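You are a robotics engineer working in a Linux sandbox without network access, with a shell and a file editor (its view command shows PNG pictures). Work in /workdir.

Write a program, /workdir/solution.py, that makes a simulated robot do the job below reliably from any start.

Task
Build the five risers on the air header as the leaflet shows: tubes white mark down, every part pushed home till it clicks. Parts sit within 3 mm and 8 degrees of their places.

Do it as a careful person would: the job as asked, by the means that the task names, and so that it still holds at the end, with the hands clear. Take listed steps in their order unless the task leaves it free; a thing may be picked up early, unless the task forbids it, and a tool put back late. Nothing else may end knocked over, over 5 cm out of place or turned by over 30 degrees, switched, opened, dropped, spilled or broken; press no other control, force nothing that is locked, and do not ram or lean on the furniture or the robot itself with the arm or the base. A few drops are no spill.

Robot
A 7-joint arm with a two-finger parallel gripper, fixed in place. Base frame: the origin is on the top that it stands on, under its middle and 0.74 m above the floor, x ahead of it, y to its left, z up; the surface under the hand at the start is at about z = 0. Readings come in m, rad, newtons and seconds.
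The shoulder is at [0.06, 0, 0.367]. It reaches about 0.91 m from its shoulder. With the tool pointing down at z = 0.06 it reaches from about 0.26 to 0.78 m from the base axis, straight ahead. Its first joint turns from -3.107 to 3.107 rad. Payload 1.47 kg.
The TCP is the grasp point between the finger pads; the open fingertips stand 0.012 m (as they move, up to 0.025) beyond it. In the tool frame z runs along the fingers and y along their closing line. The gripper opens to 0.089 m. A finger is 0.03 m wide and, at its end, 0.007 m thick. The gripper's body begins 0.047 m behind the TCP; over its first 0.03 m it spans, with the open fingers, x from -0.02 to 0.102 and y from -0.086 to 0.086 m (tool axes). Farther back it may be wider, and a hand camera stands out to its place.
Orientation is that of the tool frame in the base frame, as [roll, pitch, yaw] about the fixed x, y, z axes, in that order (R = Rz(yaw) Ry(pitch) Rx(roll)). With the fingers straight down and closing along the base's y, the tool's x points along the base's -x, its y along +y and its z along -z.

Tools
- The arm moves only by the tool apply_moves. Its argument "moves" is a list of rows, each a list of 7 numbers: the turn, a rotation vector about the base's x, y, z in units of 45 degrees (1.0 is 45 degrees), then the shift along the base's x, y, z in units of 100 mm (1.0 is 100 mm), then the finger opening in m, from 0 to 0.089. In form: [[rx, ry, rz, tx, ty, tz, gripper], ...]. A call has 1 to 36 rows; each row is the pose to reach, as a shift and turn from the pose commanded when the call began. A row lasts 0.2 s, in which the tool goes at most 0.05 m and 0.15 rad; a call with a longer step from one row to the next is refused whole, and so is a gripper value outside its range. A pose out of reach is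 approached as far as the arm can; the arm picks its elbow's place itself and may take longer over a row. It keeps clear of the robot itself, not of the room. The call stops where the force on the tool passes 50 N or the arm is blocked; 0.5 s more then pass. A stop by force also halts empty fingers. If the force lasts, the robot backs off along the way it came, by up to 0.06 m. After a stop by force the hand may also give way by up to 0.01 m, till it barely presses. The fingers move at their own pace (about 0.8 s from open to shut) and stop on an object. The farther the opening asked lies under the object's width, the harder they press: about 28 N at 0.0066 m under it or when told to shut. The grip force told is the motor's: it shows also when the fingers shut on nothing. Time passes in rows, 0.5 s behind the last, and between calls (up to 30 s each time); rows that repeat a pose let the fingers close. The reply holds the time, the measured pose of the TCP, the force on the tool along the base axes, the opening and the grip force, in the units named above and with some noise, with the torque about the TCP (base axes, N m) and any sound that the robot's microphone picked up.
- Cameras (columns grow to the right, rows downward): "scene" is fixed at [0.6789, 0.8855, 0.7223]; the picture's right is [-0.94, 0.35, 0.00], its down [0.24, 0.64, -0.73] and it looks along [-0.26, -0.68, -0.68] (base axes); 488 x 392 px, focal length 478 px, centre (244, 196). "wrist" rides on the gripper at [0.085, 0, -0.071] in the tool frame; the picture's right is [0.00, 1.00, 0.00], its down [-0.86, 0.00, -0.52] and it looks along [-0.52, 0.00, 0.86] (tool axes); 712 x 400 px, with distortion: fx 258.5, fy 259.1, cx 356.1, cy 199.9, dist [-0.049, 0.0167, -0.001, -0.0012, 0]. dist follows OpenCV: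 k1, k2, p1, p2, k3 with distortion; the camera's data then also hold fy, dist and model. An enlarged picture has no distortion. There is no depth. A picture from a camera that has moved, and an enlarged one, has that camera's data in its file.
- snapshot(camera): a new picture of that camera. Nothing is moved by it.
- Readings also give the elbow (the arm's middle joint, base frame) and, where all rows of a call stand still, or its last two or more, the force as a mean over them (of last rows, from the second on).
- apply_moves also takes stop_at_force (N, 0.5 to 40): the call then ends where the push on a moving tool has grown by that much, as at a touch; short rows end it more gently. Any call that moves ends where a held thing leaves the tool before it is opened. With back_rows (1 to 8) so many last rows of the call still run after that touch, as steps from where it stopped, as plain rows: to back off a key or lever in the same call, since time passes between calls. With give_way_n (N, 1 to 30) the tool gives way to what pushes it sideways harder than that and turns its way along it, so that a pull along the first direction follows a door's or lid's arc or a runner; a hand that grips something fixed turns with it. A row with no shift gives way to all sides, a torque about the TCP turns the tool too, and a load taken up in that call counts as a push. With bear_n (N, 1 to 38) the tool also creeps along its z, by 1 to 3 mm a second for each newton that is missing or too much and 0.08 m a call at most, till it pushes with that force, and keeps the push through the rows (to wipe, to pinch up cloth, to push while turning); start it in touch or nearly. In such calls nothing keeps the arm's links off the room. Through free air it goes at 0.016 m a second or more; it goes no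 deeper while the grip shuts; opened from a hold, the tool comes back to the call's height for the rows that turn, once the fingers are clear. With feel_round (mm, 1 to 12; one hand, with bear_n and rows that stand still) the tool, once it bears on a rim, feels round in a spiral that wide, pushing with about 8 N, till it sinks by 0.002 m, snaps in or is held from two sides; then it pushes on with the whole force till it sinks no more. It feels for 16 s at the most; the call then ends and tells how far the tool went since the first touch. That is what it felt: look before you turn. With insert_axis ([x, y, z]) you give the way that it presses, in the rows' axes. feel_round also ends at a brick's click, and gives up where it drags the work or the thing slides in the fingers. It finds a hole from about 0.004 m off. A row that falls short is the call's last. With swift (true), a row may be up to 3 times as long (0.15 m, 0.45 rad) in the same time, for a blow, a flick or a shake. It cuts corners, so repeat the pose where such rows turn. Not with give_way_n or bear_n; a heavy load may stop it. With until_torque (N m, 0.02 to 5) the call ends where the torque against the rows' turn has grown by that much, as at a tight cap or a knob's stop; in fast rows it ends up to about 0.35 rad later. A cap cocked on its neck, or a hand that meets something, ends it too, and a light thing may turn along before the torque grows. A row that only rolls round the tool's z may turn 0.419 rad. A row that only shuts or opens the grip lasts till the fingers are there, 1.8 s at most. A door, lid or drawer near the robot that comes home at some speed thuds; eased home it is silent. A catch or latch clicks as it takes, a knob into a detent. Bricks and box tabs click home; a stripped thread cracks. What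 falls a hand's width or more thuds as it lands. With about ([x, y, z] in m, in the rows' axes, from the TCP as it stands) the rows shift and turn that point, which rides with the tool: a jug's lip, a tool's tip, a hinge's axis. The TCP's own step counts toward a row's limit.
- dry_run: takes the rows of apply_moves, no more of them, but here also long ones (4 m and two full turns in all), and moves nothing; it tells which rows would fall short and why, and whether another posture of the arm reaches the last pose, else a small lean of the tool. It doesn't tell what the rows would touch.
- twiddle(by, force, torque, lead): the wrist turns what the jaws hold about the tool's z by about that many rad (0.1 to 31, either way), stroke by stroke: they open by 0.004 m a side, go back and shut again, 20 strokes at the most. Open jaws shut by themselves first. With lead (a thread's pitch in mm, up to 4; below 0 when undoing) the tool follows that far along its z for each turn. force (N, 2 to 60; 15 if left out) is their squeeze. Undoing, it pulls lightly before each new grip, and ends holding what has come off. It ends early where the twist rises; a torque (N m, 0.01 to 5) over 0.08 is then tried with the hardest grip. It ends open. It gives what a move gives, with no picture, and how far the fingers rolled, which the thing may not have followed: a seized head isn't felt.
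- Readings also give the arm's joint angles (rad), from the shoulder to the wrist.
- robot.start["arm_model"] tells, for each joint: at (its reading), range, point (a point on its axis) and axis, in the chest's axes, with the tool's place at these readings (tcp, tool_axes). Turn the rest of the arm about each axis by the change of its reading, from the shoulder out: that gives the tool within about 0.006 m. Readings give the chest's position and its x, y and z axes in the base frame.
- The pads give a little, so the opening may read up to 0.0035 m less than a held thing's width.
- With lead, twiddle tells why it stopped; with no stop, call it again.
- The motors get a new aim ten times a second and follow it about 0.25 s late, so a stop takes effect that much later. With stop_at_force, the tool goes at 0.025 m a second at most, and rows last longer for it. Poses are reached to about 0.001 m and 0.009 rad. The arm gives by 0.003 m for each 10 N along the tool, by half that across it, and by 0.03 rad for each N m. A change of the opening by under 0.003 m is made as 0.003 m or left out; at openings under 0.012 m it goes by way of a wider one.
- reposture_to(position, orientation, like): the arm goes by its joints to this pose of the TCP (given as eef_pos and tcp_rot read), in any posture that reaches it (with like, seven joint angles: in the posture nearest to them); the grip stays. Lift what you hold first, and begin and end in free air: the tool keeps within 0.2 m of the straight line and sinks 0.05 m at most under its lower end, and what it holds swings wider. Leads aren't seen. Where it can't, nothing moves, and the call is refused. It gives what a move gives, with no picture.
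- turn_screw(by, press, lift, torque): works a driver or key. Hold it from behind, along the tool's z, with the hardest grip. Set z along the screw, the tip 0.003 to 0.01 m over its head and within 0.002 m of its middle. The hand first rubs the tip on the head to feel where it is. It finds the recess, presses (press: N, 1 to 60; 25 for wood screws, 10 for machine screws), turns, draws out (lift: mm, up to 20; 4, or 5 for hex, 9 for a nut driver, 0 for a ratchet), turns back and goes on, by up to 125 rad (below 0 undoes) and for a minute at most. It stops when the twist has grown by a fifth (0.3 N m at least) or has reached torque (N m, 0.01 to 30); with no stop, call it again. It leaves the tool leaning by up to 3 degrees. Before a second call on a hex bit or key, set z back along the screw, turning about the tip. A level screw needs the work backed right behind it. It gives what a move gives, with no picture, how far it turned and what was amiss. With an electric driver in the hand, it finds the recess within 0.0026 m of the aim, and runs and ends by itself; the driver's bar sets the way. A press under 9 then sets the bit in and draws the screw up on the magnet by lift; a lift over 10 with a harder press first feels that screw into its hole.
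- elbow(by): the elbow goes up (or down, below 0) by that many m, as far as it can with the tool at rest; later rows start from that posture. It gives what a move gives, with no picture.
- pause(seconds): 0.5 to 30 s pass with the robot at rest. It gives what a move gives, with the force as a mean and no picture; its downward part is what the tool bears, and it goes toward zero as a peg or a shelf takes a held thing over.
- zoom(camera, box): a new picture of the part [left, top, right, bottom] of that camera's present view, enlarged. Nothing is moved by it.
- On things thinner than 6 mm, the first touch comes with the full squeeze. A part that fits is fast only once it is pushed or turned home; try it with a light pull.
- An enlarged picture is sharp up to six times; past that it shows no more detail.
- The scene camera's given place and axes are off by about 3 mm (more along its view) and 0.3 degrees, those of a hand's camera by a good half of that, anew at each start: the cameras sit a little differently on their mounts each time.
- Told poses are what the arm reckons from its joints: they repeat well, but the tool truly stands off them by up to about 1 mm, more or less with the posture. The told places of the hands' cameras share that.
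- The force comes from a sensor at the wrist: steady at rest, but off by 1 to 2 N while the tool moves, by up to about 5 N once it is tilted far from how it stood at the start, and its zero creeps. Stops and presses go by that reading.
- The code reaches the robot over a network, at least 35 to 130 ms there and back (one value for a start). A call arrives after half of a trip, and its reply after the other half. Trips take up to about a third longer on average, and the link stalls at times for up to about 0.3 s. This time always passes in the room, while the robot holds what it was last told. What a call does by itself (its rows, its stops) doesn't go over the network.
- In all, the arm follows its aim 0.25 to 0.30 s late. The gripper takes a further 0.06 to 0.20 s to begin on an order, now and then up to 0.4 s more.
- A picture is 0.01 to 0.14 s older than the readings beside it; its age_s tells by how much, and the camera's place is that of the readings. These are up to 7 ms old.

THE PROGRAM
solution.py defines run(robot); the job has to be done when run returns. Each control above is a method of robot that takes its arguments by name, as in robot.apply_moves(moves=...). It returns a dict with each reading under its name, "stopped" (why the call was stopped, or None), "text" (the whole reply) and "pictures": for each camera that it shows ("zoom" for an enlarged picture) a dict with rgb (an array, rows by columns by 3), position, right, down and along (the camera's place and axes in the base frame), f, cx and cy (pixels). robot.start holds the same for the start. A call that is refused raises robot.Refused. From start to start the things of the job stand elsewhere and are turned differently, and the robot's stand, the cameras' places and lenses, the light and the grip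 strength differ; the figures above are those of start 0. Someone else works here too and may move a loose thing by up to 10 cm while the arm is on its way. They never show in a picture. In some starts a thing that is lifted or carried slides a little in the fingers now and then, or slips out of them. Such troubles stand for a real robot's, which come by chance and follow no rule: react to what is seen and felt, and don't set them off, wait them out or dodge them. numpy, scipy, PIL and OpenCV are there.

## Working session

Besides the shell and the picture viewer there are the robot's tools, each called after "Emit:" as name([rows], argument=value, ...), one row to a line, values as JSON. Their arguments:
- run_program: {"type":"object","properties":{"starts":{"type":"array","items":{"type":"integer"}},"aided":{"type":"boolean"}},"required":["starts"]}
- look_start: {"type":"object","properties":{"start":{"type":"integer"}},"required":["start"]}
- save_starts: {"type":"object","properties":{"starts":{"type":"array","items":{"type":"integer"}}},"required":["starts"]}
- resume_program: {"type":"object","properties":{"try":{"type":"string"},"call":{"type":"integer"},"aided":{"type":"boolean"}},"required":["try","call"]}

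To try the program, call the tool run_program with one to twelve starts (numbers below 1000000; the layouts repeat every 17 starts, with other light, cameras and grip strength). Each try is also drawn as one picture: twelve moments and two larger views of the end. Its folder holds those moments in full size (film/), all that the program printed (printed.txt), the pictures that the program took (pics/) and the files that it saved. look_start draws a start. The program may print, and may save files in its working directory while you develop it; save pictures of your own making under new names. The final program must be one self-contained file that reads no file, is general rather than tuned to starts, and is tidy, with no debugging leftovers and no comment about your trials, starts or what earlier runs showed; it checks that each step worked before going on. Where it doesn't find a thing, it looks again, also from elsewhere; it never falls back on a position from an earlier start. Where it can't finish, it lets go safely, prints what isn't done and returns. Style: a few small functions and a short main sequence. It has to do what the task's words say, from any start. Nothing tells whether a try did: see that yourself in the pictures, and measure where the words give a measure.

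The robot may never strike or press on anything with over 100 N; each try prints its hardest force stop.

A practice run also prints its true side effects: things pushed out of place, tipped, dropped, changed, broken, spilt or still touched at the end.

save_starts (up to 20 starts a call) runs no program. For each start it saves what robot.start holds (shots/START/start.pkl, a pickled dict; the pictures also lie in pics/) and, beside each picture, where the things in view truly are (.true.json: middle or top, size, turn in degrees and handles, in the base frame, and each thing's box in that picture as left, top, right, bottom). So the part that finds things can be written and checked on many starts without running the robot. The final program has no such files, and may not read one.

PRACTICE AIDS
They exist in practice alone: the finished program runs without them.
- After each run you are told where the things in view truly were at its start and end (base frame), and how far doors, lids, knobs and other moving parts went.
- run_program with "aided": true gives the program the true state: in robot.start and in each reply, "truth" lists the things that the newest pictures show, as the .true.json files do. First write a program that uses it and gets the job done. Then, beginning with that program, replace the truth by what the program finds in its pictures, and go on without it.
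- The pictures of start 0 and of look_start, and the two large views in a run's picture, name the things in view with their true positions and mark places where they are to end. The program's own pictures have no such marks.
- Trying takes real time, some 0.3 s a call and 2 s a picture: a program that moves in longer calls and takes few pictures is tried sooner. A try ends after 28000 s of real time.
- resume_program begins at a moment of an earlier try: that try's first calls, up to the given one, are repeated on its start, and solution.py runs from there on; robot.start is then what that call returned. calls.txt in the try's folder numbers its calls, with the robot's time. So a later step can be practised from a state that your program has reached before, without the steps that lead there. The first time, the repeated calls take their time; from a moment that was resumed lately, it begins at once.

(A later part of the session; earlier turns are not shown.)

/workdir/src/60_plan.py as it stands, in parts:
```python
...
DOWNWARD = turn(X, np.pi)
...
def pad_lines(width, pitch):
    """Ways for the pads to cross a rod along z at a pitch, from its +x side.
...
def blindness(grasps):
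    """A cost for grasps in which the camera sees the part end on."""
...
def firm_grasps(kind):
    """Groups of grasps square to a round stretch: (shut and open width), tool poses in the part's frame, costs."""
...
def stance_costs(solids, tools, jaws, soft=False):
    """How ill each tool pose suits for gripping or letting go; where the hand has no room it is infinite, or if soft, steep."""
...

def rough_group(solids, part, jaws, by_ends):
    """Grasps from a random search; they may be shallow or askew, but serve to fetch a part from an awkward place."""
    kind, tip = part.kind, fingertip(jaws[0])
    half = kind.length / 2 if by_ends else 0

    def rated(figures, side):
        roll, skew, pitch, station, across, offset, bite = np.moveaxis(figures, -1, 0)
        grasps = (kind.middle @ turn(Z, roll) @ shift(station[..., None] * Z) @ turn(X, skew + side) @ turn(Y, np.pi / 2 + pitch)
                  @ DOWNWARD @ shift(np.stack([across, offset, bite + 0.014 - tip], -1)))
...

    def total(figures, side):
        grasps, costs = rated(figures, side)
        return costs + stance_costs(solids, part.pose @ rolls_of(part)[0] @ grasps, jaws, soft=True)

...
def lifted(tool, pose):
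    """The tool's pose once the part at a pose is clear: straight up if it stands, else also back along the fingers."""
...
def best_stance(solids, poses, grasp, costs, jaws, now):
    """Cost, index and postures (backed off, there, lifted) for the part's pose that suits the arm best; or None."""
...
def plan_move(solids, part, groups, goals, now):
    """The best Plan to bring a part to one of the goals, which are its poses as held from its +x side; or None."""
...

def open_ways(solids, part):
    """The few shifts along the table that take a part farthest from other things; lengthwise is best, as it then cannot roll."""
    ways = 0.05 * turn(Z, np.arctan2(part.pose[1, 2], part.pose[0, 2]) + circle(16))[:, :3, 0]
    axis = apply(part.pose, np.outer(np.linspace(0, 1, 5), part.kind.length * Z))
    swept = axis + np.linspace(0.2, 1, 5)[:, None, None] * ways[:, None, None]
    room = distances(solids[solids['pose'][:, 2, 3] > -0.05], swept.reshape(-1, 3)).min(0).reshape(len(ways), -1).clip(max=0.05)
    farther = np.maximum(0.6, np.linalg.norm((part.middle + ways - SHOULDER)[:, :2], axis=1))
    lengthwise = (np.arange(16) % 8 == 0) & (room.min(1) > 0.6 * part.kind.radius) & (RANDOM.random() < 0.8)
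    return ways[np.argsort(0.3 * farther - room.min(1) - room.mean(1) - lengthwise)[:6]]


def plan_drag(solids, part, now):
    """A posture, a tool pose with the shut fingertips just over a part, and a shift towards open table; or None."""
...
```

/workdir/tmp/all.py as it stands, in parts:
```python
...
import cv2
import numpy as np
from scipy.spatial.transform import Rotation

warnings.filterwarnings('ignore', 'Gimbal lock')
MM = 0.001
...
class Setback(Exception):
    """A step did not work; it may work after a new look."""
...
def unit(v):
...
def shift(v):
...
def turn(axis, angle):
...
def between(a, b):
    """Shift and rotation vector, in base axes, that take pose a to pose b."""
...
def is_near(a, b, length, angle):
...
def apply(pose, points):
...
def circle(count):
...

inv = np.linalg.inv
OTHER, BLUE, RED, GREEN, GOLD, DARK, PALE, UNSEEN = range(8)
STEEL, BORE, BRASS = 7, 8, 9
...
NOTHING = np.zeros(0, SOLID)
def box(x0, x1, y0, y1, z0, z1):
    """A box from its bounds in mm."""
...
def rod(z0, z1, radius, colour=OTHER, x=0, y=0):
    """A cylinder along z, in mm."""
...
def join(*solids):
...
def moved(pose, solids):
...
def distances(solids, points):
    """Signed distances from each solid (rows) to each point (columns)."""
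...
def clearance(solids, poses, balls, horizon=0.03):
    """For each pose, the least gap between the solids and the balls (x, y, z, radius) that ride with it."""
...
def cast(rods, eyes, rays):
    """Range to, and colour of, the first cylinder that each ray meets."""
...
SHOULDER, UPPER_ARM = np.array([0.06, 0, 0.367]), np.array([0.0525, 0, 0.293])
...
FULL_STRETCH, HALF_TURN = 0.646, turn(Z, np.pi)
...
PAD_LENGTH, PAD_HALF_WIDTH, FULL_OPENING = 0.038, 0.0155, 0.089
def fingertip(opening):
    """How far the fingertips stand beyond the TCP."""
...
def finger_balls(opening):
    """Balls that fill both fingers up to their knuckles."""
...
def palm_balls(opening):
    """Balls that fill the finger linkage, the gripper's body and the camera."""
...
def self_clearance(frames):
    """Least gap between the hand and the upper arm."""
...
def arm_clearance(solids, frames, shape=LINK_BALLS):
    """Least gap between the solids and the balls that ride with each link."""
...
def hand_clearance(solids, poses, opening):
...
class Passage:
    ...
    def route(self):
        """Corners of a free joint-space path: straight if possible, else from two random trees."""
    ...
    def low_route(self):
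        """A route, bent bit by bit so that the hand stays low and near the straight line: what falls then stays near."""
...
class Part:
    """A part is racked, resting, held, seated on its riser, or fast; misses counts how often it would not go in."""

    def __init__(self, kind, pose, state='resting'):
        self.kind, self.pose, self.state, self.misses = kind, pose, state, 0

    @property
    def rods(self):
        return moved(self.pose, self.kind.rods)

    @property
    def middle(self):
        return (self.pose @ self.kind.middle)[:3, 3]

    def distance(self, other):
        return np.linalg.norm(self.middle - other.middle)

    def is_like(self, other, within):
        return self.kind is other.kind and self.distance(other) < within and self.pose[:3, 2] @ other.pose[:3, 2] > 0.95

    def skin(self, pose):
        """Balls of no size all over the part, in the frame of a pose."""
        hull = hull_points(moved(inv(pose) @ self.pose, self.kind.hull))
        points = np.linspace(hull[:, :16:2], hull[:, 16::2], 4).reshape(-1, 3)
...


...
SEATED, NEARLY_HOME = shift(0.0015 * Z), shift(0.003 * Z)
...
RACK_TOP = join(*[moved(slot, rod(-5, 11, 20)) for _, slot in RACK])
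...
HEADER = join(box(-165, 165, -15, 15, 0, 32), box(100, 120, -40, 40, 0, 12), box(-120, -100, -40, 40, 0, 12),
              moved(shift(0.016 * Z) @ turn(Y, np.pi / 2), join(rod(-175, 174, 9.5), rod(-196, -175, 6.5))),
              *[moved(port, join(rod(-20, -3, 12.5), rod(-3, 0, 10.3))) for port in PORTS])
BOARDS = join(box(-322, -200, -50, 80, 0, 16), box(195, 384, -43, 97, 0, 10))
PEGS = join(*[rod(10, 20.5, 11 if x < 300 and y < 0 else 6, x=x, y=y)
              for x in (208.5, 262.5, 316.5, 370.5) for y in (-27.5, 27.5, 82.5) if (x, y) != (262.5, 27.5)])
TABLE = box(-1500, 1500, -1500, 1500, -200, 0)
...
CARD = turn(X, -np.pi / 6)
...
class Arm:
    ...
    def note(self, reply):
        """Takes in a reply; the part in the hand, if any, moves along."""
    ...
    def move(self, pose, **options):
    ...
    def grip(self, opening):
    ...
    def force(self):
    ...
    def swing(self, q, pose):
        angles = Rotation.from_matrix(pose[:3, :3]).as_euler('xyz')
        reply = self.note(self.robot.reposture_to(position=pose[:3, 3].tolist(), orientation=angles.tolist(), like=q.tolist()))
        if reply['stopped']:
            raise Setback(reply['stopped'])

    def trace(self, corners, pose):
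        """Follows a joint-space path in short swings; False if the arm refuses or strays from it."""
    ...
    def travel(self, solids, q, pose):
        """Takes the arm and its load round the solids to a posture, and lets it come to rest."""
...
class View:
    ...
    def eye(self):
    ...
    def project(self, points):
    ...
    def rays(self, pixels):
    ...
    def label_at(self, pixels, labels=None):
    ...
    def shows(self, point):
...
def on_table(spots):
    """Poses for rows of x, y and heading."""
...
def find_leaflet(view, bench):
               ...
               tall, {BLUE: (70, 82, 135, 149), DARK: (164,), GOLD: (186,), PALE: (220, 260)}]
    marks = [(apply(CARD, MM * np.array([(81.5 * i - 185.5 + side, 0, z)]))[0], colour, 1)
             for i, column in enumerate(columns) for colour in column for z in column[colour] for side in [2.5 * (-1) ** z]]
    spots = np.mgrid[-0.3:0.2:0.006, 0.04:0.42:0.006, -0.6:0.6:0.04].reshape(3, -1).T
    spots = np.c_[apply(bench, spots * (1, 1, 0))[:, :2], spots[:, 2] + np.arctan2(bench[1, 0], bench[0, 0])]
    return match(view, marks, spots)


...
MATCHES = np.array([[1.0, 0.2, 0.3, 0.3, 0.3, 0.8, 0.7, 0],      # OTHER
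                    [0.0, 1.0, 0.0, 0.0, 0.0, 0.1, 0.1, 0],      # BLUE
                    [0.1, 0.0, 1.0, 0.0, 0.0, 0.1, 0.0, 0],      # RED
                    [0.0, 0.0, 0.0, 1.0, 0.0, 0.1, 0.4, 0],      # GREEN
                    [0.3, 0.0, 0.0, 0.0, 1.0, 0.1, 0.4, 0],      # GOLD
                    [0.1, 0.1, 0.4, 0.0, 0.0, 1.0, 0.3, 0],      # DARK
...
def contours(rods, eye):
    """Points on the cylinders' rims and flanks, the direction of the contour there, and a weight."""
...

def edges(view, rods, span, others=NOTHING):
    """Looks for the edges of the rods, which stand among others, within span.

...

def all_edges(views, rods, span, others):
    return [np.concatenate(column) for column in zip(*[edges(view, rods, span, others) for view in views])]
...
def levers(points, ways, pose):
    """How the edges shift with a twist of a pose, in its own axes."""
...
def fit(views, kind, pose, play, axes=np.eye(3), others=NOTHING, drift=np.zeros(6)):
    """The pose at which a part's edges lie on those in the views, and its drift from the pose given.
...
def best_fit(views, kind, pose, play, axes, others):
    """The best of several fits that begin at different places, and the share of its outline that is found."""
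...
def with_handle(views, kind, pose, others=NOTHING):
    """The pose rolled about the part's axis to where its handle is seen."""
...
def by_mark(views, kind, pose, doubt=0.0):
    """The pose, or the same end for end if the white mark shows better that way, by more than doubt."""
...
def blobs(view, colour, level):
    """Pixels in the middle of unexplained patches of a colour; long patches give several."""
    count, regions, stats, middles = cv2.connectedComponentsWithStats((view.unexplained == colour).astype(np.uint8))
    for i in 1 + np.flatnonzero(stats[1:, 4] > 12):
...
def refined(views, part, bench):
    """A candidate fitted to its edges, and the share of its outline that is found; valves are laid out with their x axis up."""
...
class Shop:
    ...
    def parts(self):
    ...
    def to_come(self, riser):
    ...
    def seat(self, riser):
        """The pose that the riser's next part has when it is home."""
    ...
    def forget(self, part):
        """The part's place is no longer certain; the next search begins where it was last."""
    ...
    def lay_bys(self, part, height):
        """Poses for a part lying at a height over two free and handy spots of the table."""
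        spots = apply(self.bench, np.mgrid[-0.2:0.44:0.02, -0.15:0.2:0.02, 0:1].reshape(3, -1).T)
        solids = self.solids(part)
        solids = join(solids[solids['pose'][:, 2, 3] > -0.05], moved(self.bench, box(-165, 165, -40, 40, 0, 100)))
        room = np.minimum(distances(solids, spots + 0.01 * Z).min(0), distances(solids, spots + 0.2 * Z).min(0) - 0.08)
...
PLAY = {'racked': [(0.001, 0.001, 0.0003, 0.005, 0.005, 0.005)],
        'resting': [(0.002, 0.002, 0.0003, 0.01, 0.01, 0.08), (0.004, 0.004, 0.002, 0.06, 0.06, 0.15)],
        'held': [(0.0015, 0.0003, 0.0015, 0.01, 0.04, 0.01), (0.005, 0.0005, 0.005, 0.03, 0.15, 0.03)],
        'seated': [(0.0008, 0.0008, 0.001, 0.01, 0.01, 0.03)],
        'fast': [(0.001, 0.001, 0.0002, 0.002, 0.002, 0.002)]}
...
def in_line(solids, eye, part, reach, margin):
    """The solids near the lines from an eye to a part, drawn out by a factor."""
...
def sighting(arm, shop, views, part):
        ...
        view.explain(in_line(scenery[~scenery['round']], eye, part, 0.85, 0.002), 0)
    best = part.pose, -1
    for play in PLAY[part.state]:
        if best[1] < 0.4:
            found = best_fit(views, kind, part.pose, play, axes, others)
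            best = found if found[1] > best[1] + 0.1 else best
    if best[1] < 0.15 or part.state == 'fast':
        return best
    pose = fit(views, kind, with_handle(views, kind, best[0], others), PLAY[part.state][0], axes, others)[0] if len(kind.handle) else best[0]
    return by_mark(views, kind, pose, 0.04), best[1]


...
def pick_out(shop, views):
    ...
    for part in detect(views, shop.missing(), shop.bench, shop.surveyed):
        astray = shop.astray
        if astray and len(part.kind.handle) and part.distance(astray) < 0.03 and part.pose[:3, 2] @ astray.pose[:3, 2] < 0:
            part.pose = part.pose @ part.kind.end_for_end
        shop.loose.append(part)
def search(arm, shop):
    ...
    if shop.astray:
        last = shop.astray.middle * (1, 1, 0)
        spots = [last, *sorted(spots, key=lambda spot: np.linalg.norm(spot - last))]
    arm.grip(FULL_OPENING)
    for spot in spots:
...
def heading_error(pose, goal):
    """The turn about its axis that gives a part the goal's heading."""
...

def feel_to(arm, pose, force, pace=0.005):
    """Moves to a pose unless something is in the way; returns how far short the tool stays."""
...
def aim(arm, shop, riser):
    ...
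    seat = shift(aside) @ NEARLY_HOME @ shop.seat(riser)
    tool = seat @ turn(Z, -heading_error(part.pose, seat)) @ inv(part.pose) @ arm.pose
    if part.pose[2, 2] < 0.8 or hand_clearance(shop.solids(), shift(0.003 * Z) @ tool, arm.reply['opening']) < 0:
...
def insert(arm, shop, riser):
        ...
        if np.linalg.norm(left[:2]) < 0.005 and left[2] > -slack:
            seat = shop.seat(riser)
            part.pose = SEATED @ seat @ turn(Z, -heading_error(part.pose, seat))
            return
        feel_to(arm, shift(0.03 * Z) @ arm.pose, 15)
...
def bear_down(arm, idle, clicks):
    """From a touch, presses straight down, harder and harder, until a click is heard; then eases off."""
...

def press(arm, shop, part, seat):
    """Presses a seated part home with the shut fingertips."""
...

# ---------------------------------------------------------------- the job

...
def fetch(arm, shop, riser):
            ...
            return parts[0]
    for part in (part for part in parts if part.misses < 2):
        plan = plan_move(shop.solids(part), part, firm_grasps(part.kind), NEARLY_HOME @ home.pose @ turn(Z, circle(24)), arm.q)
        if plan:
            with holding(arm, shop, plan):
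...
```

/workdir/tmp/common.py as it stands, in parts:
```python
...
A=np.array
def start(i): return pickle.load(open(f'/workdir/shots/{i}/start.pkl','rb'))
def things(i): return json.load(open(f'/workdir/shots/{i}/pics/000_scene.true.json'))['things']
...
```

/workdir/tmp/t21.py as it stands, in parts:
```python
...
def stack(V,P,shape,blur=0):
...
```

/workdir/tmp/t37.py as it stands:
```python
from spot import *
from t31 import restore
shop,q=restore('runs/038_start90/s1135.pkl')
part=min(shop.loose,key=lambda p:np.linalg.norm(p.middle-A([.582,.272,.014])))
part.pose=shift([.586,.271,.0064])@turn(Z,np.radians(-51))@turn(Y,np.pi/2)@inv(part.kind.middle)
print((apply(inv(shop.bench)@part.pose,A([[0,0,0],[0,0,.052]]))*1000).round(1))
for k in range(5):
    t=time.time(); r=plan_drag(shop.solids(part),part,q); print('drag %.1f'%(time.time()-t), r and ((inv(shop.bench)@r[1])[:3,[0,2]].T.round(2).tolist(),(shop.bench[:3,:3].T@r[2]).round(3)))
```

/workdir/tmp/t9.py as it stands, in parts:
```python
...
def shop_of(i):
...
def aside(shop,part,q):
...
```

```bash
cd /workdir && grep -v "search \[\|detect v" runs/044_start90/log.txt | sed 's/\["stopped in row \([0-9]*\).*/STOP \1/' | cut -c1-200 | awk '!/drag_clear/ || /STOP/ || /, [4-9]\.[0-9]*\] T/' | head -50
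```

```text
   2   2   move aside ['short tube']
   6   2   drag ['short tube']
  12   7     drag_clear t=1486 [587.  259.6  43.4] F [0.6, -1.7, 0.7] T [0.21, 0.03, -0.02] o 0.0 STOP 7
  13   8     drag_clear t=1488 [588.8 258.9  42.8] F [1.25, -2.96, 6.21] T [0.15, 0.03, 0.0] o 0.0 
  15   9     drag_clear t=1491 [610.3 220.   28.3] F [-2.4, 1.9, 7.2] T [0.28, 0.14, -0.01] o 0.0 
  42  37   found short tube [583 263   7] t90
  42  37   move aside ['short tube']
  45  37   drag ['short tube']
  57  45     drag_clear t=1545 [585.7 255.6  40.2] F [1.3, -0.7, 0.7] T [0.07, 0.19, 0.0] o 0.0 STOP 7
  58  46     drag_clear t=1546 [587.2 256.8  40. ] F [0.67, -0.12, 6.48] T [0.07, 0.15, -0.01] o 0.0 
  59  47     drag_clear t=1550 [583.2 210.   27.8] F [1.0, 3.7, 6.8] T [0.18, 0.14, 0.02] o 0.0 
  86  76   found short tube [574 255   6] t90
  86  76   move aside ['short tube']
  87  76   go for short tube at [574.4 254.5   6.5] b83 sk0 t7 r2 cost 7.9 jaws [12.7 19.7]
  93  83   look v024 resting short tube [ 0.2 -0.  -0.2][ 0.4  0.5 -0.6] share 0.73
  95  84     take_hold t=1595 [572.4 253.6  28.8] F [1.0, -1.3, 1.2] T [0.02, 0.02, 0.03] o 0.0201 
  95  85     take_hold t=1596 [572.4 253.2  28.4] F [1.76, -1.99, 1.19] T [0.01, -0.04, 0.02] o 0.0127 
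  95  85   held, opening 0.0127
 107  91     lay_down t=1612 [575.1  66.9  29.8] F [-1.1, 0.7, -0.1] T [-0.08, -0.15, 0.0] o 0.0127 
 135 120   found short tube [574  65   6] t90
```

```bash
cd /workdir && cat src/*.py > tmp/all.py && awk 'length>125 {print FILENAME":"FNR": "length}' src/*.py | tr '\n' ' '; echo; python - <<'EOF'
import ast,re,collections
s=open('/workdir/tmp/all.py').read(); t=ast.parse(s)
names=collections.Counter(re.findall(r'[A-Za-z_]\w*',s))
for n in ast.walk(t):
    if isinstance(n,(ast.FunctionDef,ast.ClassDef)) and names[n.name]<2: print('unused',n.name)
    if isinstance(n,ast.FunctionDef):
        src=ast.get_source_segment(s,n); c=collections.Counter(re.findall(r'[A-Za-z_]\w*',src))
        for a in n.args.args:
            if c[a.arg]<2 and a.arg!='self': print('unused arg',n.name,a.arg)
        for x in ast.walk(n):
            if isinstance(x,ast.Name) and isinstance(x.ctx,ast.Store) and c[x.id]<2 and x.id!='_': print('unused var',n.name,x.id)
        L=n.end_lineno-n.lineno+1
        if L>21: print('long',n.name,L)
for n in t.body:
    if isinstance(n,ast.Assign):
        for x in ast.walk(n.targets[0]):
            if isinstance(x,ast.Name) and names[x.id]<2: print('unused const',x.id)
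print([ (m.start(),len(m.group())) for m in re.finditer(r'\n{4,}',s)], len(s.split('\n')))
print([s[m.start()-30:m.end()+10] for m in re.finditer(r'[^\n]\n{1,2}# -----',s)])
EOF
```

```text
src/20_arm.py:90: 127 src/40_robot.py:46: 127 src/40_robot.py:76: 128 src/40_robot.py:115: 127 src/50_view.py:102: 135 src/55_fit.py:61: 131 src/58_find.py:110: 126 src/58_find.py:146: 128 src/58_find.py:159: 126 src/58_find.py:172: 136 src/60_plan.py:33: 134 src/60_plan.py:37: 134 src/60_plan.py:42: 128 src/60_plan.py:71: 129 src/60_plan.py:73: 141 src/60_plan.py:139: 130 src/60_plan.py:165: 129 src/60_plan.py:169: 128 src/65_shop.py:132: 129 src/65_shop.py:143: 141 src/70_job.py:155: 129 src/70_job.py:172: 126 src/70_job.py:216: 129 src/70_job.py:217: 128 src/70_job.py:231: 127 src/70_job.py:299: 126 
long postures 25
long edges 35
unused var blobs count
long rough_group 29
long press 27
unused run
long low_route 22
long overlook 22
[(65290, 5)] 1789
['ce[2][0], tools[stance[1]], way\n# ---------------']
```

```bash
cd /workdir && awk 'length>120 {print FILENAME":"FNR":"$0}' src/*.py
```

```text
src/20_arm.py:90:        q4 = np.arccos(unit(UPPER_ARM) @ unit(FOREARM)) + np.arccos(bend / np.linalg.norm(UPPER_ARM) / np.linalg.norm(FOREARM))
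src/20_arm.py:129:    return np.minimum(clearance(solids, poses, finger_balls(opening)), clearance(solids, poses, palm_balls(opening)) - 0.003)
src/20_arm.py:172:        return np.stack([self_clearance(frames)] + [arm_clearance(group, frames, self.shape) for group in self.groups], -1)
src/20_arm.py:175:        """The farthest point towards b that can be reached from a; a gap that is narrow at an end must widen from there."""
src/20_arm.py:212:        """A route, bent bit by bit so that the hand stays low and near the straight line: what falls then stays near."""
src/30_things.py:86:    Kind('dust plug', 19, join(rod(0, 1, 4.5, GOLD), rod(1, 8, 5.45, GOLD), rod(8, 18, 8.75, GOLD), rod(18, 19, 7.8, GOLD)),
src/30_things.py:113:            box(-190, 1500, 420, 600, 280, 360), box(-1500, 1500, 510, 700, 0, 2000), box(-1200, -950, -1500, 1500, 0, 2000),
src/30_things.py:116:LEAFLET = join(moved(CARD, box(-218, 218, -6, 10, 0, 314)), box(-218, 218, 0, 200, 0, 4), box(-218, 218, 150, 205, 0, 265))
src/40_robot.py:46:        reply = self.note(self.robot.reposture_to(position=pose[:3, 3].tolist(), orientation=angles.tolist(), like=q.tolist()))
src/40_robot.py:76:            if self.trace(passage.low_route() if self.load else passage.route(), pose) or is_near(self.pose, pose, 0.004, 0.02):
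src/40_robot.py:115:                novelty = min([min(1.6, np.linalg.norm(step[3:])) + 8 * np.linalg.norm(step[:3]) for step in steps], default=0)
src/50_view.py:58:                cv2.fillConvexPoly(self.unexplained, cv2.convexHull(np.rint(self.project(points)).astype(np.int32)), UNSEEN)
src/50_view.py:77:        return (view.label_at(view.project(apply(on_table(tried), points))) == colours) @ weights / weights.clip(0).sum()
src/50_view.py:102:    columns = [{BLUE: (70, 82, 133, 145), DARK: (182,), PALE: (215, 260)}, tall, {BLUE: (67, 85, 102), DARK: (122,), PALE: (145, 240)},
src/50_view.py:105:             for i, column in enumerate(columns) for colour in column for z in column[colour] for side in [2.5 * (-1) ** z]]
src/55_fit.py:42:    (near_a, side_a), (near_b, side_b) = (cast(join(rods, others), view.eye[None], view.rays(pixels + way * scale * across))
src/55_fit.py:61:             * MATCHES[side_a[:, None], label_a] * MATCHES[side_b[:, None], label_b] * (1 - 0.4 * np.abs(steps[gap:-gap]) / limit))
src/55_fit.py:129:            found.append((np.c_[levers(points, ways, bench), -levers(points, ways, view.pose)], offsets, weights * trust))
src/58_find.py:19:        colours = cast(rods, (eyes + 0 * aims).reshape(-1, 3), unit(aims - eyes).reshape(-1, 3))[1].reshape(len(poses), -1)
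src/58_find.py:110:    """Rough poses of parts that would explain the coloured patches in the views; parts that have fallen may be propped up."""
src/58_find.py:146:    """A candidate fitted to its edges, and the share of its outline that is found; valves are laid out with their x axis up."""
src/58_find.py:159:    """Of the first candidate and a few that claim the same spot in other poses, the one that fits best and does not hover."""
src/58_find.py:165:    options, ground = [refined(views, rival, bench) for rival in rivals], moved(bench, join(TABLE, HEADER, BOARDS, PEGS))
src/58_find.py:172:    """Finds as many of the wanted kinds as the views show: the clearest first, and small ones, which look like bits of others, last."""
src/60_plan.py:33:                   for pose, first, last, cost in pad_lines(width, pitch) for height in np.r_[high - laps - first, low + laps - last]]
src/60_plan.py:37:        groups += [((width, width + 0.010), turned, costs + blindness(turned)) for turned in (poses, poses @ HALF_TURN) if good.any()]
src/60_plan.py:42:    """How ill each tool pose suits for gripping or letting go; where the hand has no room it is infinite, or if soft, steep."""
src/60_plan.py:55:        return costs + 3000 * np.maximum(0, [0.0025 - gaps, 0.0065 - room, 0.2 * (stretch + 0.004 - FULL_STRETCH)]).sum(0)
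src/60_plan.py:71:        grasps = (kind.middle @ turn(Z, roll) @ shift(station[..., None] * Z) @ turn(X, skew + side) @ turn(Y, np.pi / 2 + pitch)
src/60_plan.py:73:        depth = np.minimum(PAD_HALF_WIDTH - np.abs(across), bite + 0.014 - max(half, kind.radius) * np.abs(grasps[..., 2, 2] * np.sin(skew)))
src/60_plan.py:109:    return hand_clearance(solids, shift(np.linspace(0, 1, 7)[:, None] * (other - tool)[:3, 3]) @ tool, opening).min() > 0.001
src/60_plan.py:139:        options += [(totals[i], costs[some[i]], jaws, grasps[some[i]], picks[some[i]], places[i]) for i in np.argsort(totals)[:3]]
src/60_plan.py:165:    """The few shifts along the table that take a part farthest from other things; lengthwise is best, as it then cannot roll."""
src/60_plan.py:169:    room = distances(solids[solids['pose'][:, 2, 3] > -0.05], swept.reshape(-1, 3)).min(0).reshape(len(ways), -1).clip(max=0.05)
src/65_shop.py:132:    others = join(moved(shop.bench, RACK_TOP), *[other.rods for other in shop.parts() + [arm.load] if other not in (part, None)])
src/65_shop.py:143:    pose = fit(views, kind, with_handle(views, kind, best[0], others), PLAY[part.state][0], axes, others)[0] if len(kind.handle) else best[0]
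src/65_shop.py:187:        if astray and len(part.kind.handle) and part.distance(astray) < 0.03 and part.pose[:3, 2] @ astray.pose[:3, 2] < 0:
src/70_job.py:155:    costs = stance_costs(solids, poses @ on_top, (0, 0)) + 0.3 * np.linalg.norm(between(arm.pose, poses @ on_top)[:, 3:], axis=1)
src/70_job.py:172:        part.pose, part.state = shift((proud - SEATED[2, 3]) * Z) @ seat @ turn(Z, -heading_error(part.pose, seat)), 'resting'
src/70_job.py:216:    return [part for part in shop.loose if part.pose[2, 2] < 0.9 and distances(risers, part.middle[None] + 0.06 * Z).min() < 0.07
src/70_job.py:217:            and not plan_move(join(shop.solids(part), risers), part, firm_grasps(part.kind), shop.lay_bys(part, 0.0015), arm.q)]
src/70_job.py:231:        plan = plan_move(shop.solids(part), part, firm_grasps(part.kind), NEARLY_HOME @ home.pose @ turn(Z, circle(24)), arm.q)
src/70_job.py:299:        return shop.seat(riser)[2, 3] + shop.to_come(riser)[0].length + 0.05 * max(0, tries[riser, len(shop.fast[riser])] - 4)
```

```bash
cd /workdir && rm -rf tmp/src_044 && cp -r src tmp/src_044 && python - <<'EOF'
import glob
def sub(f,old,new):
    f='src/'+f+'.py'; s=open(f).read(); assert s.count(old)==1,(f,old,s.count(old)); open(f,'w').write(s.replace(old,new))
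for f in glob.glob('src/*.py'):
    s=open(f).read().replace('np.linalg.norm','norm'); open(f,'w').write(s.rstrip('\n')+('\n' if '70_job' in f else '\n\n\n'))
sub('10_geo',"import numpy as np\n","import numpy as np\nfrom numpy.linalg import inv, norm\n")
sub('10_geo',"inv = np.linalg.inv\n","")
sub('20_arm',"""    return np.minimum(clearance(solids, poses, finger_balls(opening)), clearance(solids, poses, palm_balls(opening)) - 0.003)
""","""    fingers, palm = (clearance(solids, poses, balls(opening)) for balls in (finger_balls, palm_balls))
    return np.minimum(fingers, palm - 0.003)
""")
sub('20_arm',"""        return np.stack([self_clearance(frames)] + [arm_clearance(group, frames, self.shape) for group in self.groups], -1)
""","""        to_solids = [arm_clearance(group, frames, self.shape) for group in self.groups]
        return np.stack([self_clearance(frames), *to_solids], -1)
""")
sub('20_arm',"The farthest point towards b that can be reached from a; a gap that is narrow at an end must widen from there.","The farthest point towards b that a leads to; a gap that is narrow at an end must widen from there.")
sub('20_arm',"A route, bent bit by bit so that the hand stays low and near the straight line: what falls then stays near.","A route for carrying, bent bit by bit so that the hand stays low and near the straight line.")
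sub('30_things',"""join(rod(0, 1, 4.5, GOLD), rod(1, 8, 5.45, GOLD), rod(8, 18, 8.75, GOLD), rod(18, 19, 7.8, GOLD)),
         [(8, 19, 17.5)], sink=8,""","""join(rod(0, 1, 4.5, GOLD), rod(1, 8, 5.45, GOLD), rod(8, 18, 8.75, GOLD),
                               rod(18, 19, 7.8, GOLD)), [(8, 19, 17.5)], sink=8,""")
sub('30_things',""" box(-1200, -950, -1500, 1500, 0, 2000),
            box(-700""","""
            box(-1200, -950, -1500, 1500, 0, 2000), box(-700""")
sub('30_things',"box(-218, 218, 0, 200, 0, 4), box(","box(-218, 218, 0, 200, 0, 4),\n               box(")
sub('30_things','"""A part is racked, resting, held, seated on its riser, or fast; misses counts how often it would not go in."""',
 '"""A part is racked, resting, propped, held, seated on its riser, or fast; misses counts its failures to go in."""')
sub('40_robot',"""        angles = Rotation.from_matrix(pose[:3, :3]).as_euler('xyz')
        reply = self.note(self.robot.reposture_to(position=pose[:3, 3].tolist(), orientation=angles.tolist(), like=q.tolist()))
""","""        position, angles = pose[:3, 3].tolist(), Rotation.from_matrix(pose[:3, :3]).as_euler('xyz').tolist()
        reply = self.note(self.robot.reposture_to(position=position, orientation=angles, like=q.tolist()))
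""")
sub('40_robot',"""            if self.trace(passage.low_route() if self.load else passage.route(), pose) or is_near(self.pose, pose, 0.004, 0.02):
""","""            corners = passage.low_route() if self.load else passage.route()
            if self.trace(corners, pose) or is_near(self.pose, pose, 0.004, 0.02):
""")
sub('50_view',"""                cv2.fillConvexPoly(self.unexplained, cv2.convexHull(np.rint(self.project(points)).astype(np.int32)), UNSEEN)
""","""                outline = cv2.convexHull(np.rint(self.project(points)).astype(np.int32))
                cv2.fillConvexPoly(self.unexplained, outline, UNSEEN)
""")
sub('50_view',"""        return (view.label_at(view.project(apply(on_table(tried), points))) == colours) @ weights / weights.clip(0).sum()
""","""        labels = view.label_at(view.project(apply(on_table(tried), points)))
        return (labels == colours) @ weights / weights.clip(0).sum()
""")
sub('50_view',"""PALE: (215, 260)}, tall, {BLUE: (67, 85, 102), DARK: (122,), PALE: (145, 240)},
               tall, {BLUE""","""PALE: (215, 260)}, tall,
               {BLUE: (67, 85, 102), DARK: (122,), PALE: (145, 240)}, tall,
               {BLUE""")
sub('50_view',"""    marks = [(apply(CARD, MM * np.array([(81.5 * i - 185.5 + side, 0, z)]))[0], colour, 1)
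             for i, column in enumerate(columns) for colour in column for z in column[colour] for side in [2.5 * (-1) ** z]]
""","""    marks = [(apply(CARD, MM * np.array([(81.5 * i - 185.5 + 2.5 * (-1) ** z, 0, z)]))[0], colour, 1)
             for i, column in enumerate(columns) for colour in column for z in column[colour]]
""")
s=open('src/55_fit.py').read(); a=s.index('def edges('); b=s.index('def all_edges(')
s=s[:a]+'''def visible_contours(view, rods, others):
    """The contour points that a view should show, with what is needed to look for each, and the pixels per metre."""
    points, ahead, weights = contours(rods, view.eye)
    pixels, depth = view.project(points), (points - view.eye) @ view.pose[:3, 2]
    across = unit(view.project(ahead) - pixels)[:, ::-1] * (1, -1)
    scale = view.focal / max(0.03, np.median(depth))
    (near_a, side_a), (near_b, side_b) = (
        cast(join(rods, others), view.eye[None], view.rays(pixels + way * scale * across))
        for way in (-0.00025, 0.00025))
    shown = ((side_a != side_b) & (np.maximum(side_a, side_b) != BORE)
             & (np.minimum(near_a, near_b) > norm(points - view.eye, axis=1) - 0.0025)
             & (view.label_at(pixels, view.unexplained) != UNSEEN) & (depth > 0.03))
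    return [values[shown] for values in (points, weights, pixels, depth, across, side_a, side_b)], scale


def edges(view, rods, span, others=NOTHING):
    """Looks for the edges of the rods, which stand among others, within span.

    Returns points, the ways across, how far off each edge lies, its weight, and how clearly it shows.
    """
    (points, weights, pixels, depth, across, side_a, side_b), scale = visible_contours(view, rods, others)
    if not len(points):
        return points, points, weights, weights, weights
    gap, limit = int(np.clip(0.0007 * scale, 2, 5)), int(span * scale) + 2
    steps = np.arange(-limit - gap, limit + gap + 1)
    lines = (pixels[:, None] + steps[:, None] * across[:, None]).astype(np.float32)
    profile = cv2.remap(view.smooth, lines, None, cv2.INTER_LINEAR, borderMode=cv2.BORDER_REPLICATE)
    slope = norm(np.gradient(profile, axis=1), axis=-1)
    before, here, after = (slope[:, gap + i:len(steps) - gap + i] for i in (-1, 0, 1))
    labels = view.label_at(lines)
    label_a, label_b = labels[:, :-2 * gap], labels[:, 2 * gap:]
    alike = (label_a == label_b) & (np.maximum(side_a, side_b) != BRASS)[:, None]
    merit = (np.sqrt(np.minimum(1, here / 20)) * (here >= before) * (here > after) * np.where(alike, 0.25, 1)
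             * MATCHES[side_a[:, None], label_a] * MATCHES[side_b[:, None], label_b]
             * (1 - 0.4 * np.abs(steps[gap:-gap]) / limit))
    best = np.arange(len(points)), merit.argmax(1)
    fine = 0.5 * (after[best] - before[best]) / np.maximum(2 * here[best] - before[best] - after[best], 1e-3)
    offsets = (best[1] - limit + fine.clip(-0.5, 0.5)) * depth / view.focal
    ways = np.c_[across, -(across * (pixels - view.centre)).sum(1) / view.focal] @ view.pose[:3, :3].T
    trust = merit[best] ** 2 / (1 + (offsets / max(0.3 * span, 0.4 / scale)) ** 2)
    return points, ways, offsets, weights * min(1, scale / 4000), trust


'''+s[b:]
open('src/55_fit.py','w').write(s)
sub('55_fit',"""            found.append((np.c_[levers(points, ways, bench), -levers(points, ways, view.pose)], offsets, weights * trust))
""","""            rows = np.c_[levers(points, ways, bench), -levers(points, ways, view.pose)]
            found.append((rows, offsets, weights * trust))
""")
sub('58_find',"""        colours = cast(rods, (eyes + 0 * aims).reshape(-1, 3), unit(aims - eyes).reshape(-1, 3))[1].reshape(len(poses), -1)
""","""        _, colours = cast(rods, np.broadcast_to(eyes, aims.shape).reshape(-1, 3), unit(aims - eyes).reshape(-1, 3))
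        colours = colours.reshape(len(poses), -1)
""")
sub('58_find',"Rough poses of parts that would explain the coloured patches in the views; parts that have fallen may be propped up.","Rough poses of parts that would explain the coloured patches in the views; fallen parts may be propped up.")
sub('58_find',"A candidate fitted to its edges, and the share of its outline that is found; valves are laid out with their x axis up.","A candidate fitted to its edges, and the share of its outline that is found; valves lie with their x axis up.")
sub('58_find',"Of the first candidate and a few that claim the same spot in other poses, the one that fits best and does not hover.","Of the first candidate and a few others for the same spot, the one that fits best and does not hover.")
sub('58_find',"""    options, ground = [refined(views, rival, bench) for rival in rivals], moved(bench, join(TABLE, HEADER, BOARDS, PEGS))
""","""    options = [refined(views, rival, bench) for rival in rivals]
    ground = moved(bench, join(TABLE, HEADER, BOARDS, PEGS))
""")
sub('58_find',"Finds as many of the wanted kinds as the views show: the clearest first, and small ones, which look like bits of others, last.","Finds the wanted kinds in the views: the clearest first, and small ones, which look like bits of others, last.")
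sub('58_find',"count, regions, stats, middles","_, regions, stats, middles")
sub('60_plan',"""for pose, first, last, cost in pad_lines(width, pitch) for height in""","""for pose, first, last, cost in pad_lines(width, pitch)
                   for height in""")
sub('60_plan',"""        groups += [((width, width + 0.010), turned, costs + blindness(turned)) for turned in (poses, poses @ HALF_TURN) if good.any()]
""","""        if good.any():
            groups += [((width, width + 0.010), side, costs + blindness(side)) for side in (poses, poses @ HALF_TURN)]
""")
sub('60_plan',"How ill each tool pose suits for gripping or letting go; where the hand has no room it is infinite, or if soft, steep.","How ill each tool pose suits for gripping; where the hand has no room it is infinite, or if soft, steep.")
sub('60_plan',"""        return costs + 3000 * np.maximum(0, [0.0025 - gaps, 0.0065 - room, 0.2 * (stretch + 0.004 - FULL_STRETCH)]).sum(0)
""","""        lacking = [0.0025 - gaps, 0.0065 - room, 0.2 * (stretch + 0.004 - FULL_STRETCH)]
        return costs + 3000 * np.maximum(0, lacking).sum(0)
""")
s=open('src/60_plan.py').read(); a=s.index('def rough_group('); b=s.index('    def total(figures, side):')
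s=s[:a]+'''def rated_grasps(kind, jaws, by_ends, figures, side):
    """Grasps, and their costs, for rows of roll, skew, pitch, station on the axis, and offsets on the tool's axes."""
    roll, skew, pitch, station, across, offset, bite = np.moveaxis(figures, -1, 0)
    grasps = (kind.middle @ turn(Z, roll) @ shift(station[..., None] * Z) @ turn(X, skew + side)
              @ turn(Y, np.pi / 2 + pitch) @ DOWNWARD
              @ shift(np.stack([across, offset, bite + 0.014 - fingertip(jaws[0])], -1)))
    askew = max(by_ends * kind.length / 2, kind.radius) * np.abs(grasps[..., 2, 2] * np.sin(skew))
    depth = np.minimum(PAD_HALF_WIDTH - np.abs(across), bite + 0.014 - askew)
    squeeze = np.maximum(0, 0.003 - hand_clearance(kind.body, grasps, jaws[1]))
    return grasps, (2 + 3 * np.abs(np.sin(2 * skew)) + 40 * np.abs(station) + 120 * np.maximum(0, 0.010 - depth)
                    + 3000 * np.maximum(0, 0.004 - depth) + 1500 * squeeze + blindness(grasps))


def rough_group(solids, part, jaws, by_ends):
    """Grasps from a random search; they may be shallow or askew, but serve to fetch a part from an awkward place."""
    kind, rated = part.kind, functools.partial(rated_grasps, part.kind, jaws, by_ends)

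'''+s[b:]
open('src/60_plan.py','w').write(s)
sub('60_plan',"""    return hand_clearance(solids, shift(np.linspace(0, 1, 7)[:, None] * (other - tool)[:3, 3]) @ tool, opening).min() > 0.001
""","""    return hand_clearance(solids, shift(np.linspace(0, (other - tool)[:3, 3], 7)) @ tool, opening).min() > 0.001
""")
sub('60_plan',"places[i]) for i in np.argsort(totals)[:3]]","places[i])\n                    for i in np.argsort(totals)[:3]]")
sub('60_plan',"The few shifts along the table that take a part farthest from other things; lengthwise is best, as it then cannot roll.","The few shifts that take a part farthest from other things; lengthwise is best, as it then cannot roll.")
sub('60_plan',"""    room = distances(solids[solids['pose'][:, 2, 3] > -0.05], swept.reshape(-1, 3)).min(0).reshape(len(ways), -1).clip(max=0.05)
""","""    room = distances(above_table(solids), swept.reshape(-1, 3)).min(0).reshape(len(ways), -1).clip(max=0.05)
""")
sub('60_plan',"def open_ways(solids, part):","def above_table(solids):\n    return solids[solids['pose'][:, 2, 3] > -0.05]\n\n\ndef open_ways(solids, part):")
sub('65_shop',"""        solids = self.solids(part)
        solids = join(solids[solids['pose'][:, 2, 3] > -0.05], moved(""","""        solids = join(above_table(self.solids(part)), moved(""")
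sub('65_shop',"""    others = join(moved(shop.bench, RACK_TOP), *[other.rods for other in shop.parts() + [arm.load] if other not in (part, None)])
    others, scenery = in_line(others, eye, part, 2, kind.radius + 0.008), shop.scenery()
""","""    others = [other.rods for other in shop.parts() + [arm.load] if other not in (part, None)]
    others = in_line(join(moved(shop.bench, RACK_TOP), *others), eye, part, 2, kind.radius + 0.008)
    scenery = shop.scenery()
""")
sub('65_shop',"""    best = part.pose, -1
    for play in PLAY[part.state]:
        if best[1] < 0.4:
            found = best_fit(views, kind, part.pose, play, axes, others)
            best = found if found[1] > best[1] + 0.1 else best
    if best[1] < 0.15 or part.state == 'fast':
        return best
    pose = fit(views, kind, with_handle(views, kind, best[0], others), PLAY[part.state][0], axes, others)[0] if len(kind.handle) else best[0]
    return by_mark(views, kind, pose, 0.04), best[1]
""","""    pose, share = part.pose, -1
    for play in PLAY[part.state]:
        if share < 0.4:
            found = best_fit(views, kind, part.pose, play, axes, others)
            pose, share = found if found[1] > share + 0.1 else (pose, share)
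    if share < 0.15 or part.state == 'fast':
        return pose, share
    if len(kind.handle):
        pose = fit(views, kind, with_handle(views, kind, pose, others), PLAY[part.state][0], axes, others)[0]
    return by_mark(views, kind, pose, 0.04), share
""")
sub('65_shop',"""        astray = shop.astray
        if astray and len(part.kind.handle) and part.distance(astray) < 0.03 and part.pose[:3, 2] @ astray.pose[:3, 2] < 0:
""","""        last = shop.astray
        if last and len(part.kind.handle) and part.distance(last) < 0.03 and part.pose[:3, 2] @ last.pose[:3, 2] < 0:
""")
s=open('src/70_job.py').read(); a=s.index('def press('); b=s.index('# ---------------------------------------------------------------- the job')
s=s[:a]+'''def stand_over(arm, shop, part, seat):
    """Brings the shut fingertips over a seated part; returns the tool's pose for touching it when it is home."""
    poses = seat @ turn(Z, circle(24))
    on_top = shift((part.kind.length + fingertip(0)) * Z) @ DOWNWARD
    solids, tools = shop.solids(part), poses @ on_top
    costs = stance_costs(solids, tools, (0, 0)) + 0.3 * norm(between(arm.pose, tools)[:, 3:], axis=1)
    stance = best_stance(solids, poses, on_top, costs, (0, 0), arm.q)
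    if stance is None:
        raise Setback(f'the {part.kind.name} cannot be reached from above')
    arm.grip(0)
    arm.travel(shop.solids(), stance[2][2], lifted(tools[stance[1]], seat))
    return tools[stance[1]]


def press(arm, shop, part, seat):
    """Presses a seated part home; one that does not click is taken to be upside down or cocked."""
    clicks = arm.clicks
    tool, idle = stand_over(arm, shop, part, seat), arm.force()
    touched = arm.move(shift(-0.006 * Z) @ tool, stop_at_force=3, pace=0.002)['stopped']
    proud = arm.pose[2, 3] - tool[2, 3]
    if touched and proud < 0.005:
        bear_down(arm, idle, clicks)
    arm.move(lifted(tool, seat))
    if not touched:
        shop.forget(part)
        raise Setback(f'the {part.kind.name} is not on its riser')
    if arm.clicks == clicks:
        part.pose, part.state = shift((proud - SEATED[2, 3]) * Z) @ headed_like(part.pose, seat), 'resting'
        if proud < 0.005 and (part.kind.mark or len(part.kind.handle)):
            part.pose = part.pose @ part.kind.end_for_end
        else:
            part.misses = 2
        raise Setback(f'the {part.kind.name} does not click')


'''+s[b:]
open('src/70_job.py','w').write(s)
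sub('70_job',"def feel_to(",'def headed_like(pose, seat):\n    """The seat, turned about its axis to the heading of a pose."""\n    return seat @ turn(Z, -heading_error(pose, seat))\n\n\ndef feel_to(')
sub('70_job',"tool = seat @ turn(Z, -heading_error(part.pose, seat)) @ inv(part.pose) @ arm.pose","tool = headed_like(part.pose, seat) @ inv(part.pose) @ arm.pose")
sub('70_job',"""            seat = shop.seat(riser)
            part.pose = SEATED @ seat @ turn(Z, -heading_error(part.pose, seat))
""","""            part.pose = SEATED @ headed_like(part.pose, shop.seat(riser))
""")
sub('70_job',"""    return [part for part in shop.loose if part.pose[2, 2] < 0.9 and distances(risers, part.middle[None] + 0.06 * Z).min() < 0.07
            and not plan_move(join(shop.solids(part), risers), part, firm_grasps(part.kind), shop.lay_bys(part, 0.0015), arm.q)]
""","""    beside = [part for part in shop.loose
              if part.pose[2, 2] < 0.9 and distances(risers, part.middle[None] + 0.06 * Z).min() < 0.07]
    return [part for part in beside if not plan_move(join(shop.solids(part), risers), part, firm_grasps(part.kind),
                                                     shop.lay_bys(part, 0.0015), arm.q)]
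""")
sub('70_job',"""    for part in (part for part in parts if part.misses < 2):
        plan = plan_move(shop.solids(part), part, firm_grasps(part.kind), NEARLY_HOME @ home.pose @ turn(Z, circle(24)), arm.q)
""","""    goals = NEARLY_HOME @ home.pose @ turn(Z, circle(24))
    for part in parts:
        plan = part.misses < 2 and plan_move(shop.solids(part), part, firm_grasps(part.kind), goals, arm.q)
""")
sub('70_job',"""        return shop.seat(riser)[2, 3] + shop.to_come(riser)[0].length + 0.05 * max(0, tries[riser, len(shop.fast[riser])] - 4)
""","""        top = shop.seat(riser)[2, 3] + shop.to_come(riser)[0].length
        return top + 0.05 * max(0, tries[riser, len(shop.fast[riser])] - 4)
""")
EOF
awk 'length>120 {print FILENAME":"FNR":"$0}' src/*.py; cat src/*.py > tmp/all.py; python -m py_compile tmp/all.py; grep -n "^ \+[^ ]" src/*.py | head -0; grep -n -A1 "norm(" src/20_arm.py | grep -n "^[0-9]*-  \{12,\}" | head; grep -n "norm\b" tmp/common.py | head -3
```

```text
12:    d=p['along']+(u-p['cx'])/p['f']*p['right']+(v-p['cy'])/p['f']*p['down']; return p['position'],d/np.linalg.norm(d)
19:    x=np.linalg.solve(M,b); return x,A([np.linalg.norm(P@(x-o)) for P,o in L])
```

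```bash
cd /workdir && export OMP_NUM_THREADS=1 OPENBLAS_NUM_THREADS=1 && python tmp/t6.py 7 14 3 11 && timeout 400 python tmp/t9.py 1 6 13 14 && python tmp/t37.py
```

```text
7: 11 found 14s |[] roll -6 roll -5 roll -10
14: 11 found 18s |[] coupl 0.65 e3 t100/94 z14; roll -14 roll 20 roll -11
3: 11 found 11s |[] roll -5 roll -8 roll -9
11: 11 found 12s |[] roll -4 roll 8 roll -18
1: (shut silencer b-90 sk90 t9 r9 5.1 j59 h2) [whi b-135 sk0 t45 r0 4.5 j31 h2->4.1] [end b-135 sk0 t45 r0 4.1 j31 h2->3.9] 38s
6: [end b-120 sk0 t30 r-0 4.9 j31 h2->4.0] red b-105 sk0 t15 r-0 8.1; sil b-75 sk0 t29 r-0 6.6; **coupler NONE r0.82 t90 b[ 315. -105.   10.]** [dus b-126 sk5 t36 r-0 8.6 j24 h2->5.2] 37s
13: (shut coupler b90 sk90 t24 r-0 5.1 j71 h2) [red b90 sk-90 t30 r0 5.6 j63 h2->3.9] [red b92 sk81 t13 r-12 9.4 j67 h2->4.4] [dus b120 sk-0 t60 r-0 6.8 j28 h9->5.3] 42s
14: (shut coupler b-90 sk0 t0 r-0 2.4 j31 h2) gre b-90 sk0 t0 r-0 9.5; whi b-75 sk0 t15 r-0 9.3; red b-90 sk0 t0 r-0 7.7; 29s
[[-198.8    8.     6.3]
 [-193.1   59.7    6.3]]
drag 0.2 ([[0.03, 0.96, -0.29], [-0.01, -0.29, -0.96]], array([ 0.039,  0.031, -0.   ]))
drag 0.2 ([[0.26, 0.79, -0.55], [-0.18, -0.53, -0.83]], array([ 0.039,  0.031, -0.   ]))
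drag 0.2 ([[0.11, 0.93, -0.35], [-0.04, -0.35, -0.94]], array([ 0.039,  0.031, -0.   ]))
drag 0.2 ([[-0.49, -0.58, 0.64], [-0.42, -0.49, -0.76]], array([ 0.039,  0.031, -0.   ]))
drag 0.2 ([[0.04, 0.91, -0.4], [-0.02, -0.4, -0.92]], array([ 0.039,  0.031, -0.   ]))
```

```bash
cd /workdir && export OMP_NUM_THREADS=1 OPENBLAS_NUM_THREADS=1 && cat > tmp/t38.py <<'EOF'
from t9 import *
import lib
shop=shop_of(6); q=A(start(6)['joint angles'])
print([(p.kind.name,round(norm((p.middle-SHOULDER)[:2]),3)) for p in shop.loose if norm((p.middle-SHOULDER)[:2])>.72])
part=max([p for p in shop.loose if p.kind.name=='coupler'],key=lambda p:norm((p.middle-SHOULDER)[:2])); old=part.pose
print(part.middle,part.pose[:3,2],[t for t in things(6) if 'coupler' in t['name']])
for k in range(6):
    part.pose=old; t=time.time(); print(aside(shop,part,q),'%.0f'%(time.time()-t))
part.pose=old; r=plan_drag(shop.solids(part),part,q); print(r and r[2])
for i in range(17):
    s=shop_of(i); print(i,[(p.kind.name[:6],round(norm((p.middle-SHOULDER)[:2]),3)) for p in s.loose if norm((p.middle-SHOULDER)[:2])>.77 and p.state!='racked'], round(max(norm((p.middle-SHOULDER)[:2]) for p in s.loose if p.state=='racked'),3))
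EOF
python tmp/t38.py; grep -h "coupler" runs/03*_start6/log.txt runs/03*_start23/log.txt runs/03*_start40/log.txt | grep "go for\|SETB\|aside" | cut -c1-150 | head -20
```

```text
[('coupler', np.float64(0.823)), ('dust plug', np.float64(0.765)), ('end cap', np.float64(0.758))]
[ 0.381 -0.757  0.011] [ 0.237 -0.972 -0.   ] [{'name': 'push-in coupler', 'centre': [0.383, -0.758, 0.01], 'size': [0.021, 0.02, 0.06], 'yaw': 14.0, 'tilt': 90, 'foot_top_z': [0.0, 0.02], 'box': [318, 155, 343, 170]}, {'name': 'push-in coupler', 'centre': [0.426, -0.502, 0.01], 'size': [0.021, 0.02, 0.06], 'yaw': -130.0, 'tilt': 91, 'foot_top_z': [-0.001, 0.021], 'box': [211, 163, 229, 182]}]
b-120 sk0 t30 r-0 4.2 j31 h2 2
b-120 sk0 t30 r-0 4.2 j31 h2 2
b-120 sk0 t30 r-0 4.2 j31 h2 2
b-120 sk0 t30 r-0 4.2 j31 h2 2
b-120 sk0 t30 r-0 4.2 j31 h2 2
b-120 sk0 t30 r-0 4.2 j31 h2 2
[ 0.012 -0.049  0.   ]
0 [] 0.796
1 [] 0.792
2 [] 0.7
3 [('red va', np.float64(0.828))] 0.326
4 [('red va', np.float64(0.83)), ('dust p', np.float64(0.82))] 0.331
5 [] 0.701
6 [('couple', np.float64(0.823))] 0.324
7 [] 0.317
8 [] 0.792
9 [] 0.796
10 [('red va', np.float64(0.816)), ('couple', np.float64(0.779)), ('end ca', np.float64(0.822))] 0.307
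11 [('couple', np.float64(0.779)), ('dust p', np.float64(0.804))] 0.287
12 [] 0.797
13 [] 0.797
14 [] 0.792
15 [('silenc', np.float64(0.783)), ('couple', np.float64(0.81)), ('end ca', np.float64(0.804))] 0.318
16 [] 0.797
 584 408   move aside ['end cap', 'coupler', 'dust plug']
 664 465   move aside ['red valve', 'red valve', 'coupler', 'silencer']
 760 523   move aside ['red valve', 'coupler', 'silencer']
 767 523   go for coupler at [ 425.2 -501.    10.1] b107 sk0 t17 r-4 cost 7.8 jaws [20.8 27.8]
1062 671   go for coupler at [  57.3 -493.4   10.2] b60 sk0 t31 r0 cost 2.7 jaws [20.8 30.8]
 549 391   move aside ['end cap', 'coupler', 'dust plug']
1691 1410   go for coupler at [ 425.4 -502.2   10.2] b75 sk0 t15 r0 cost 3.7 jaws [19.4 29.4]
```

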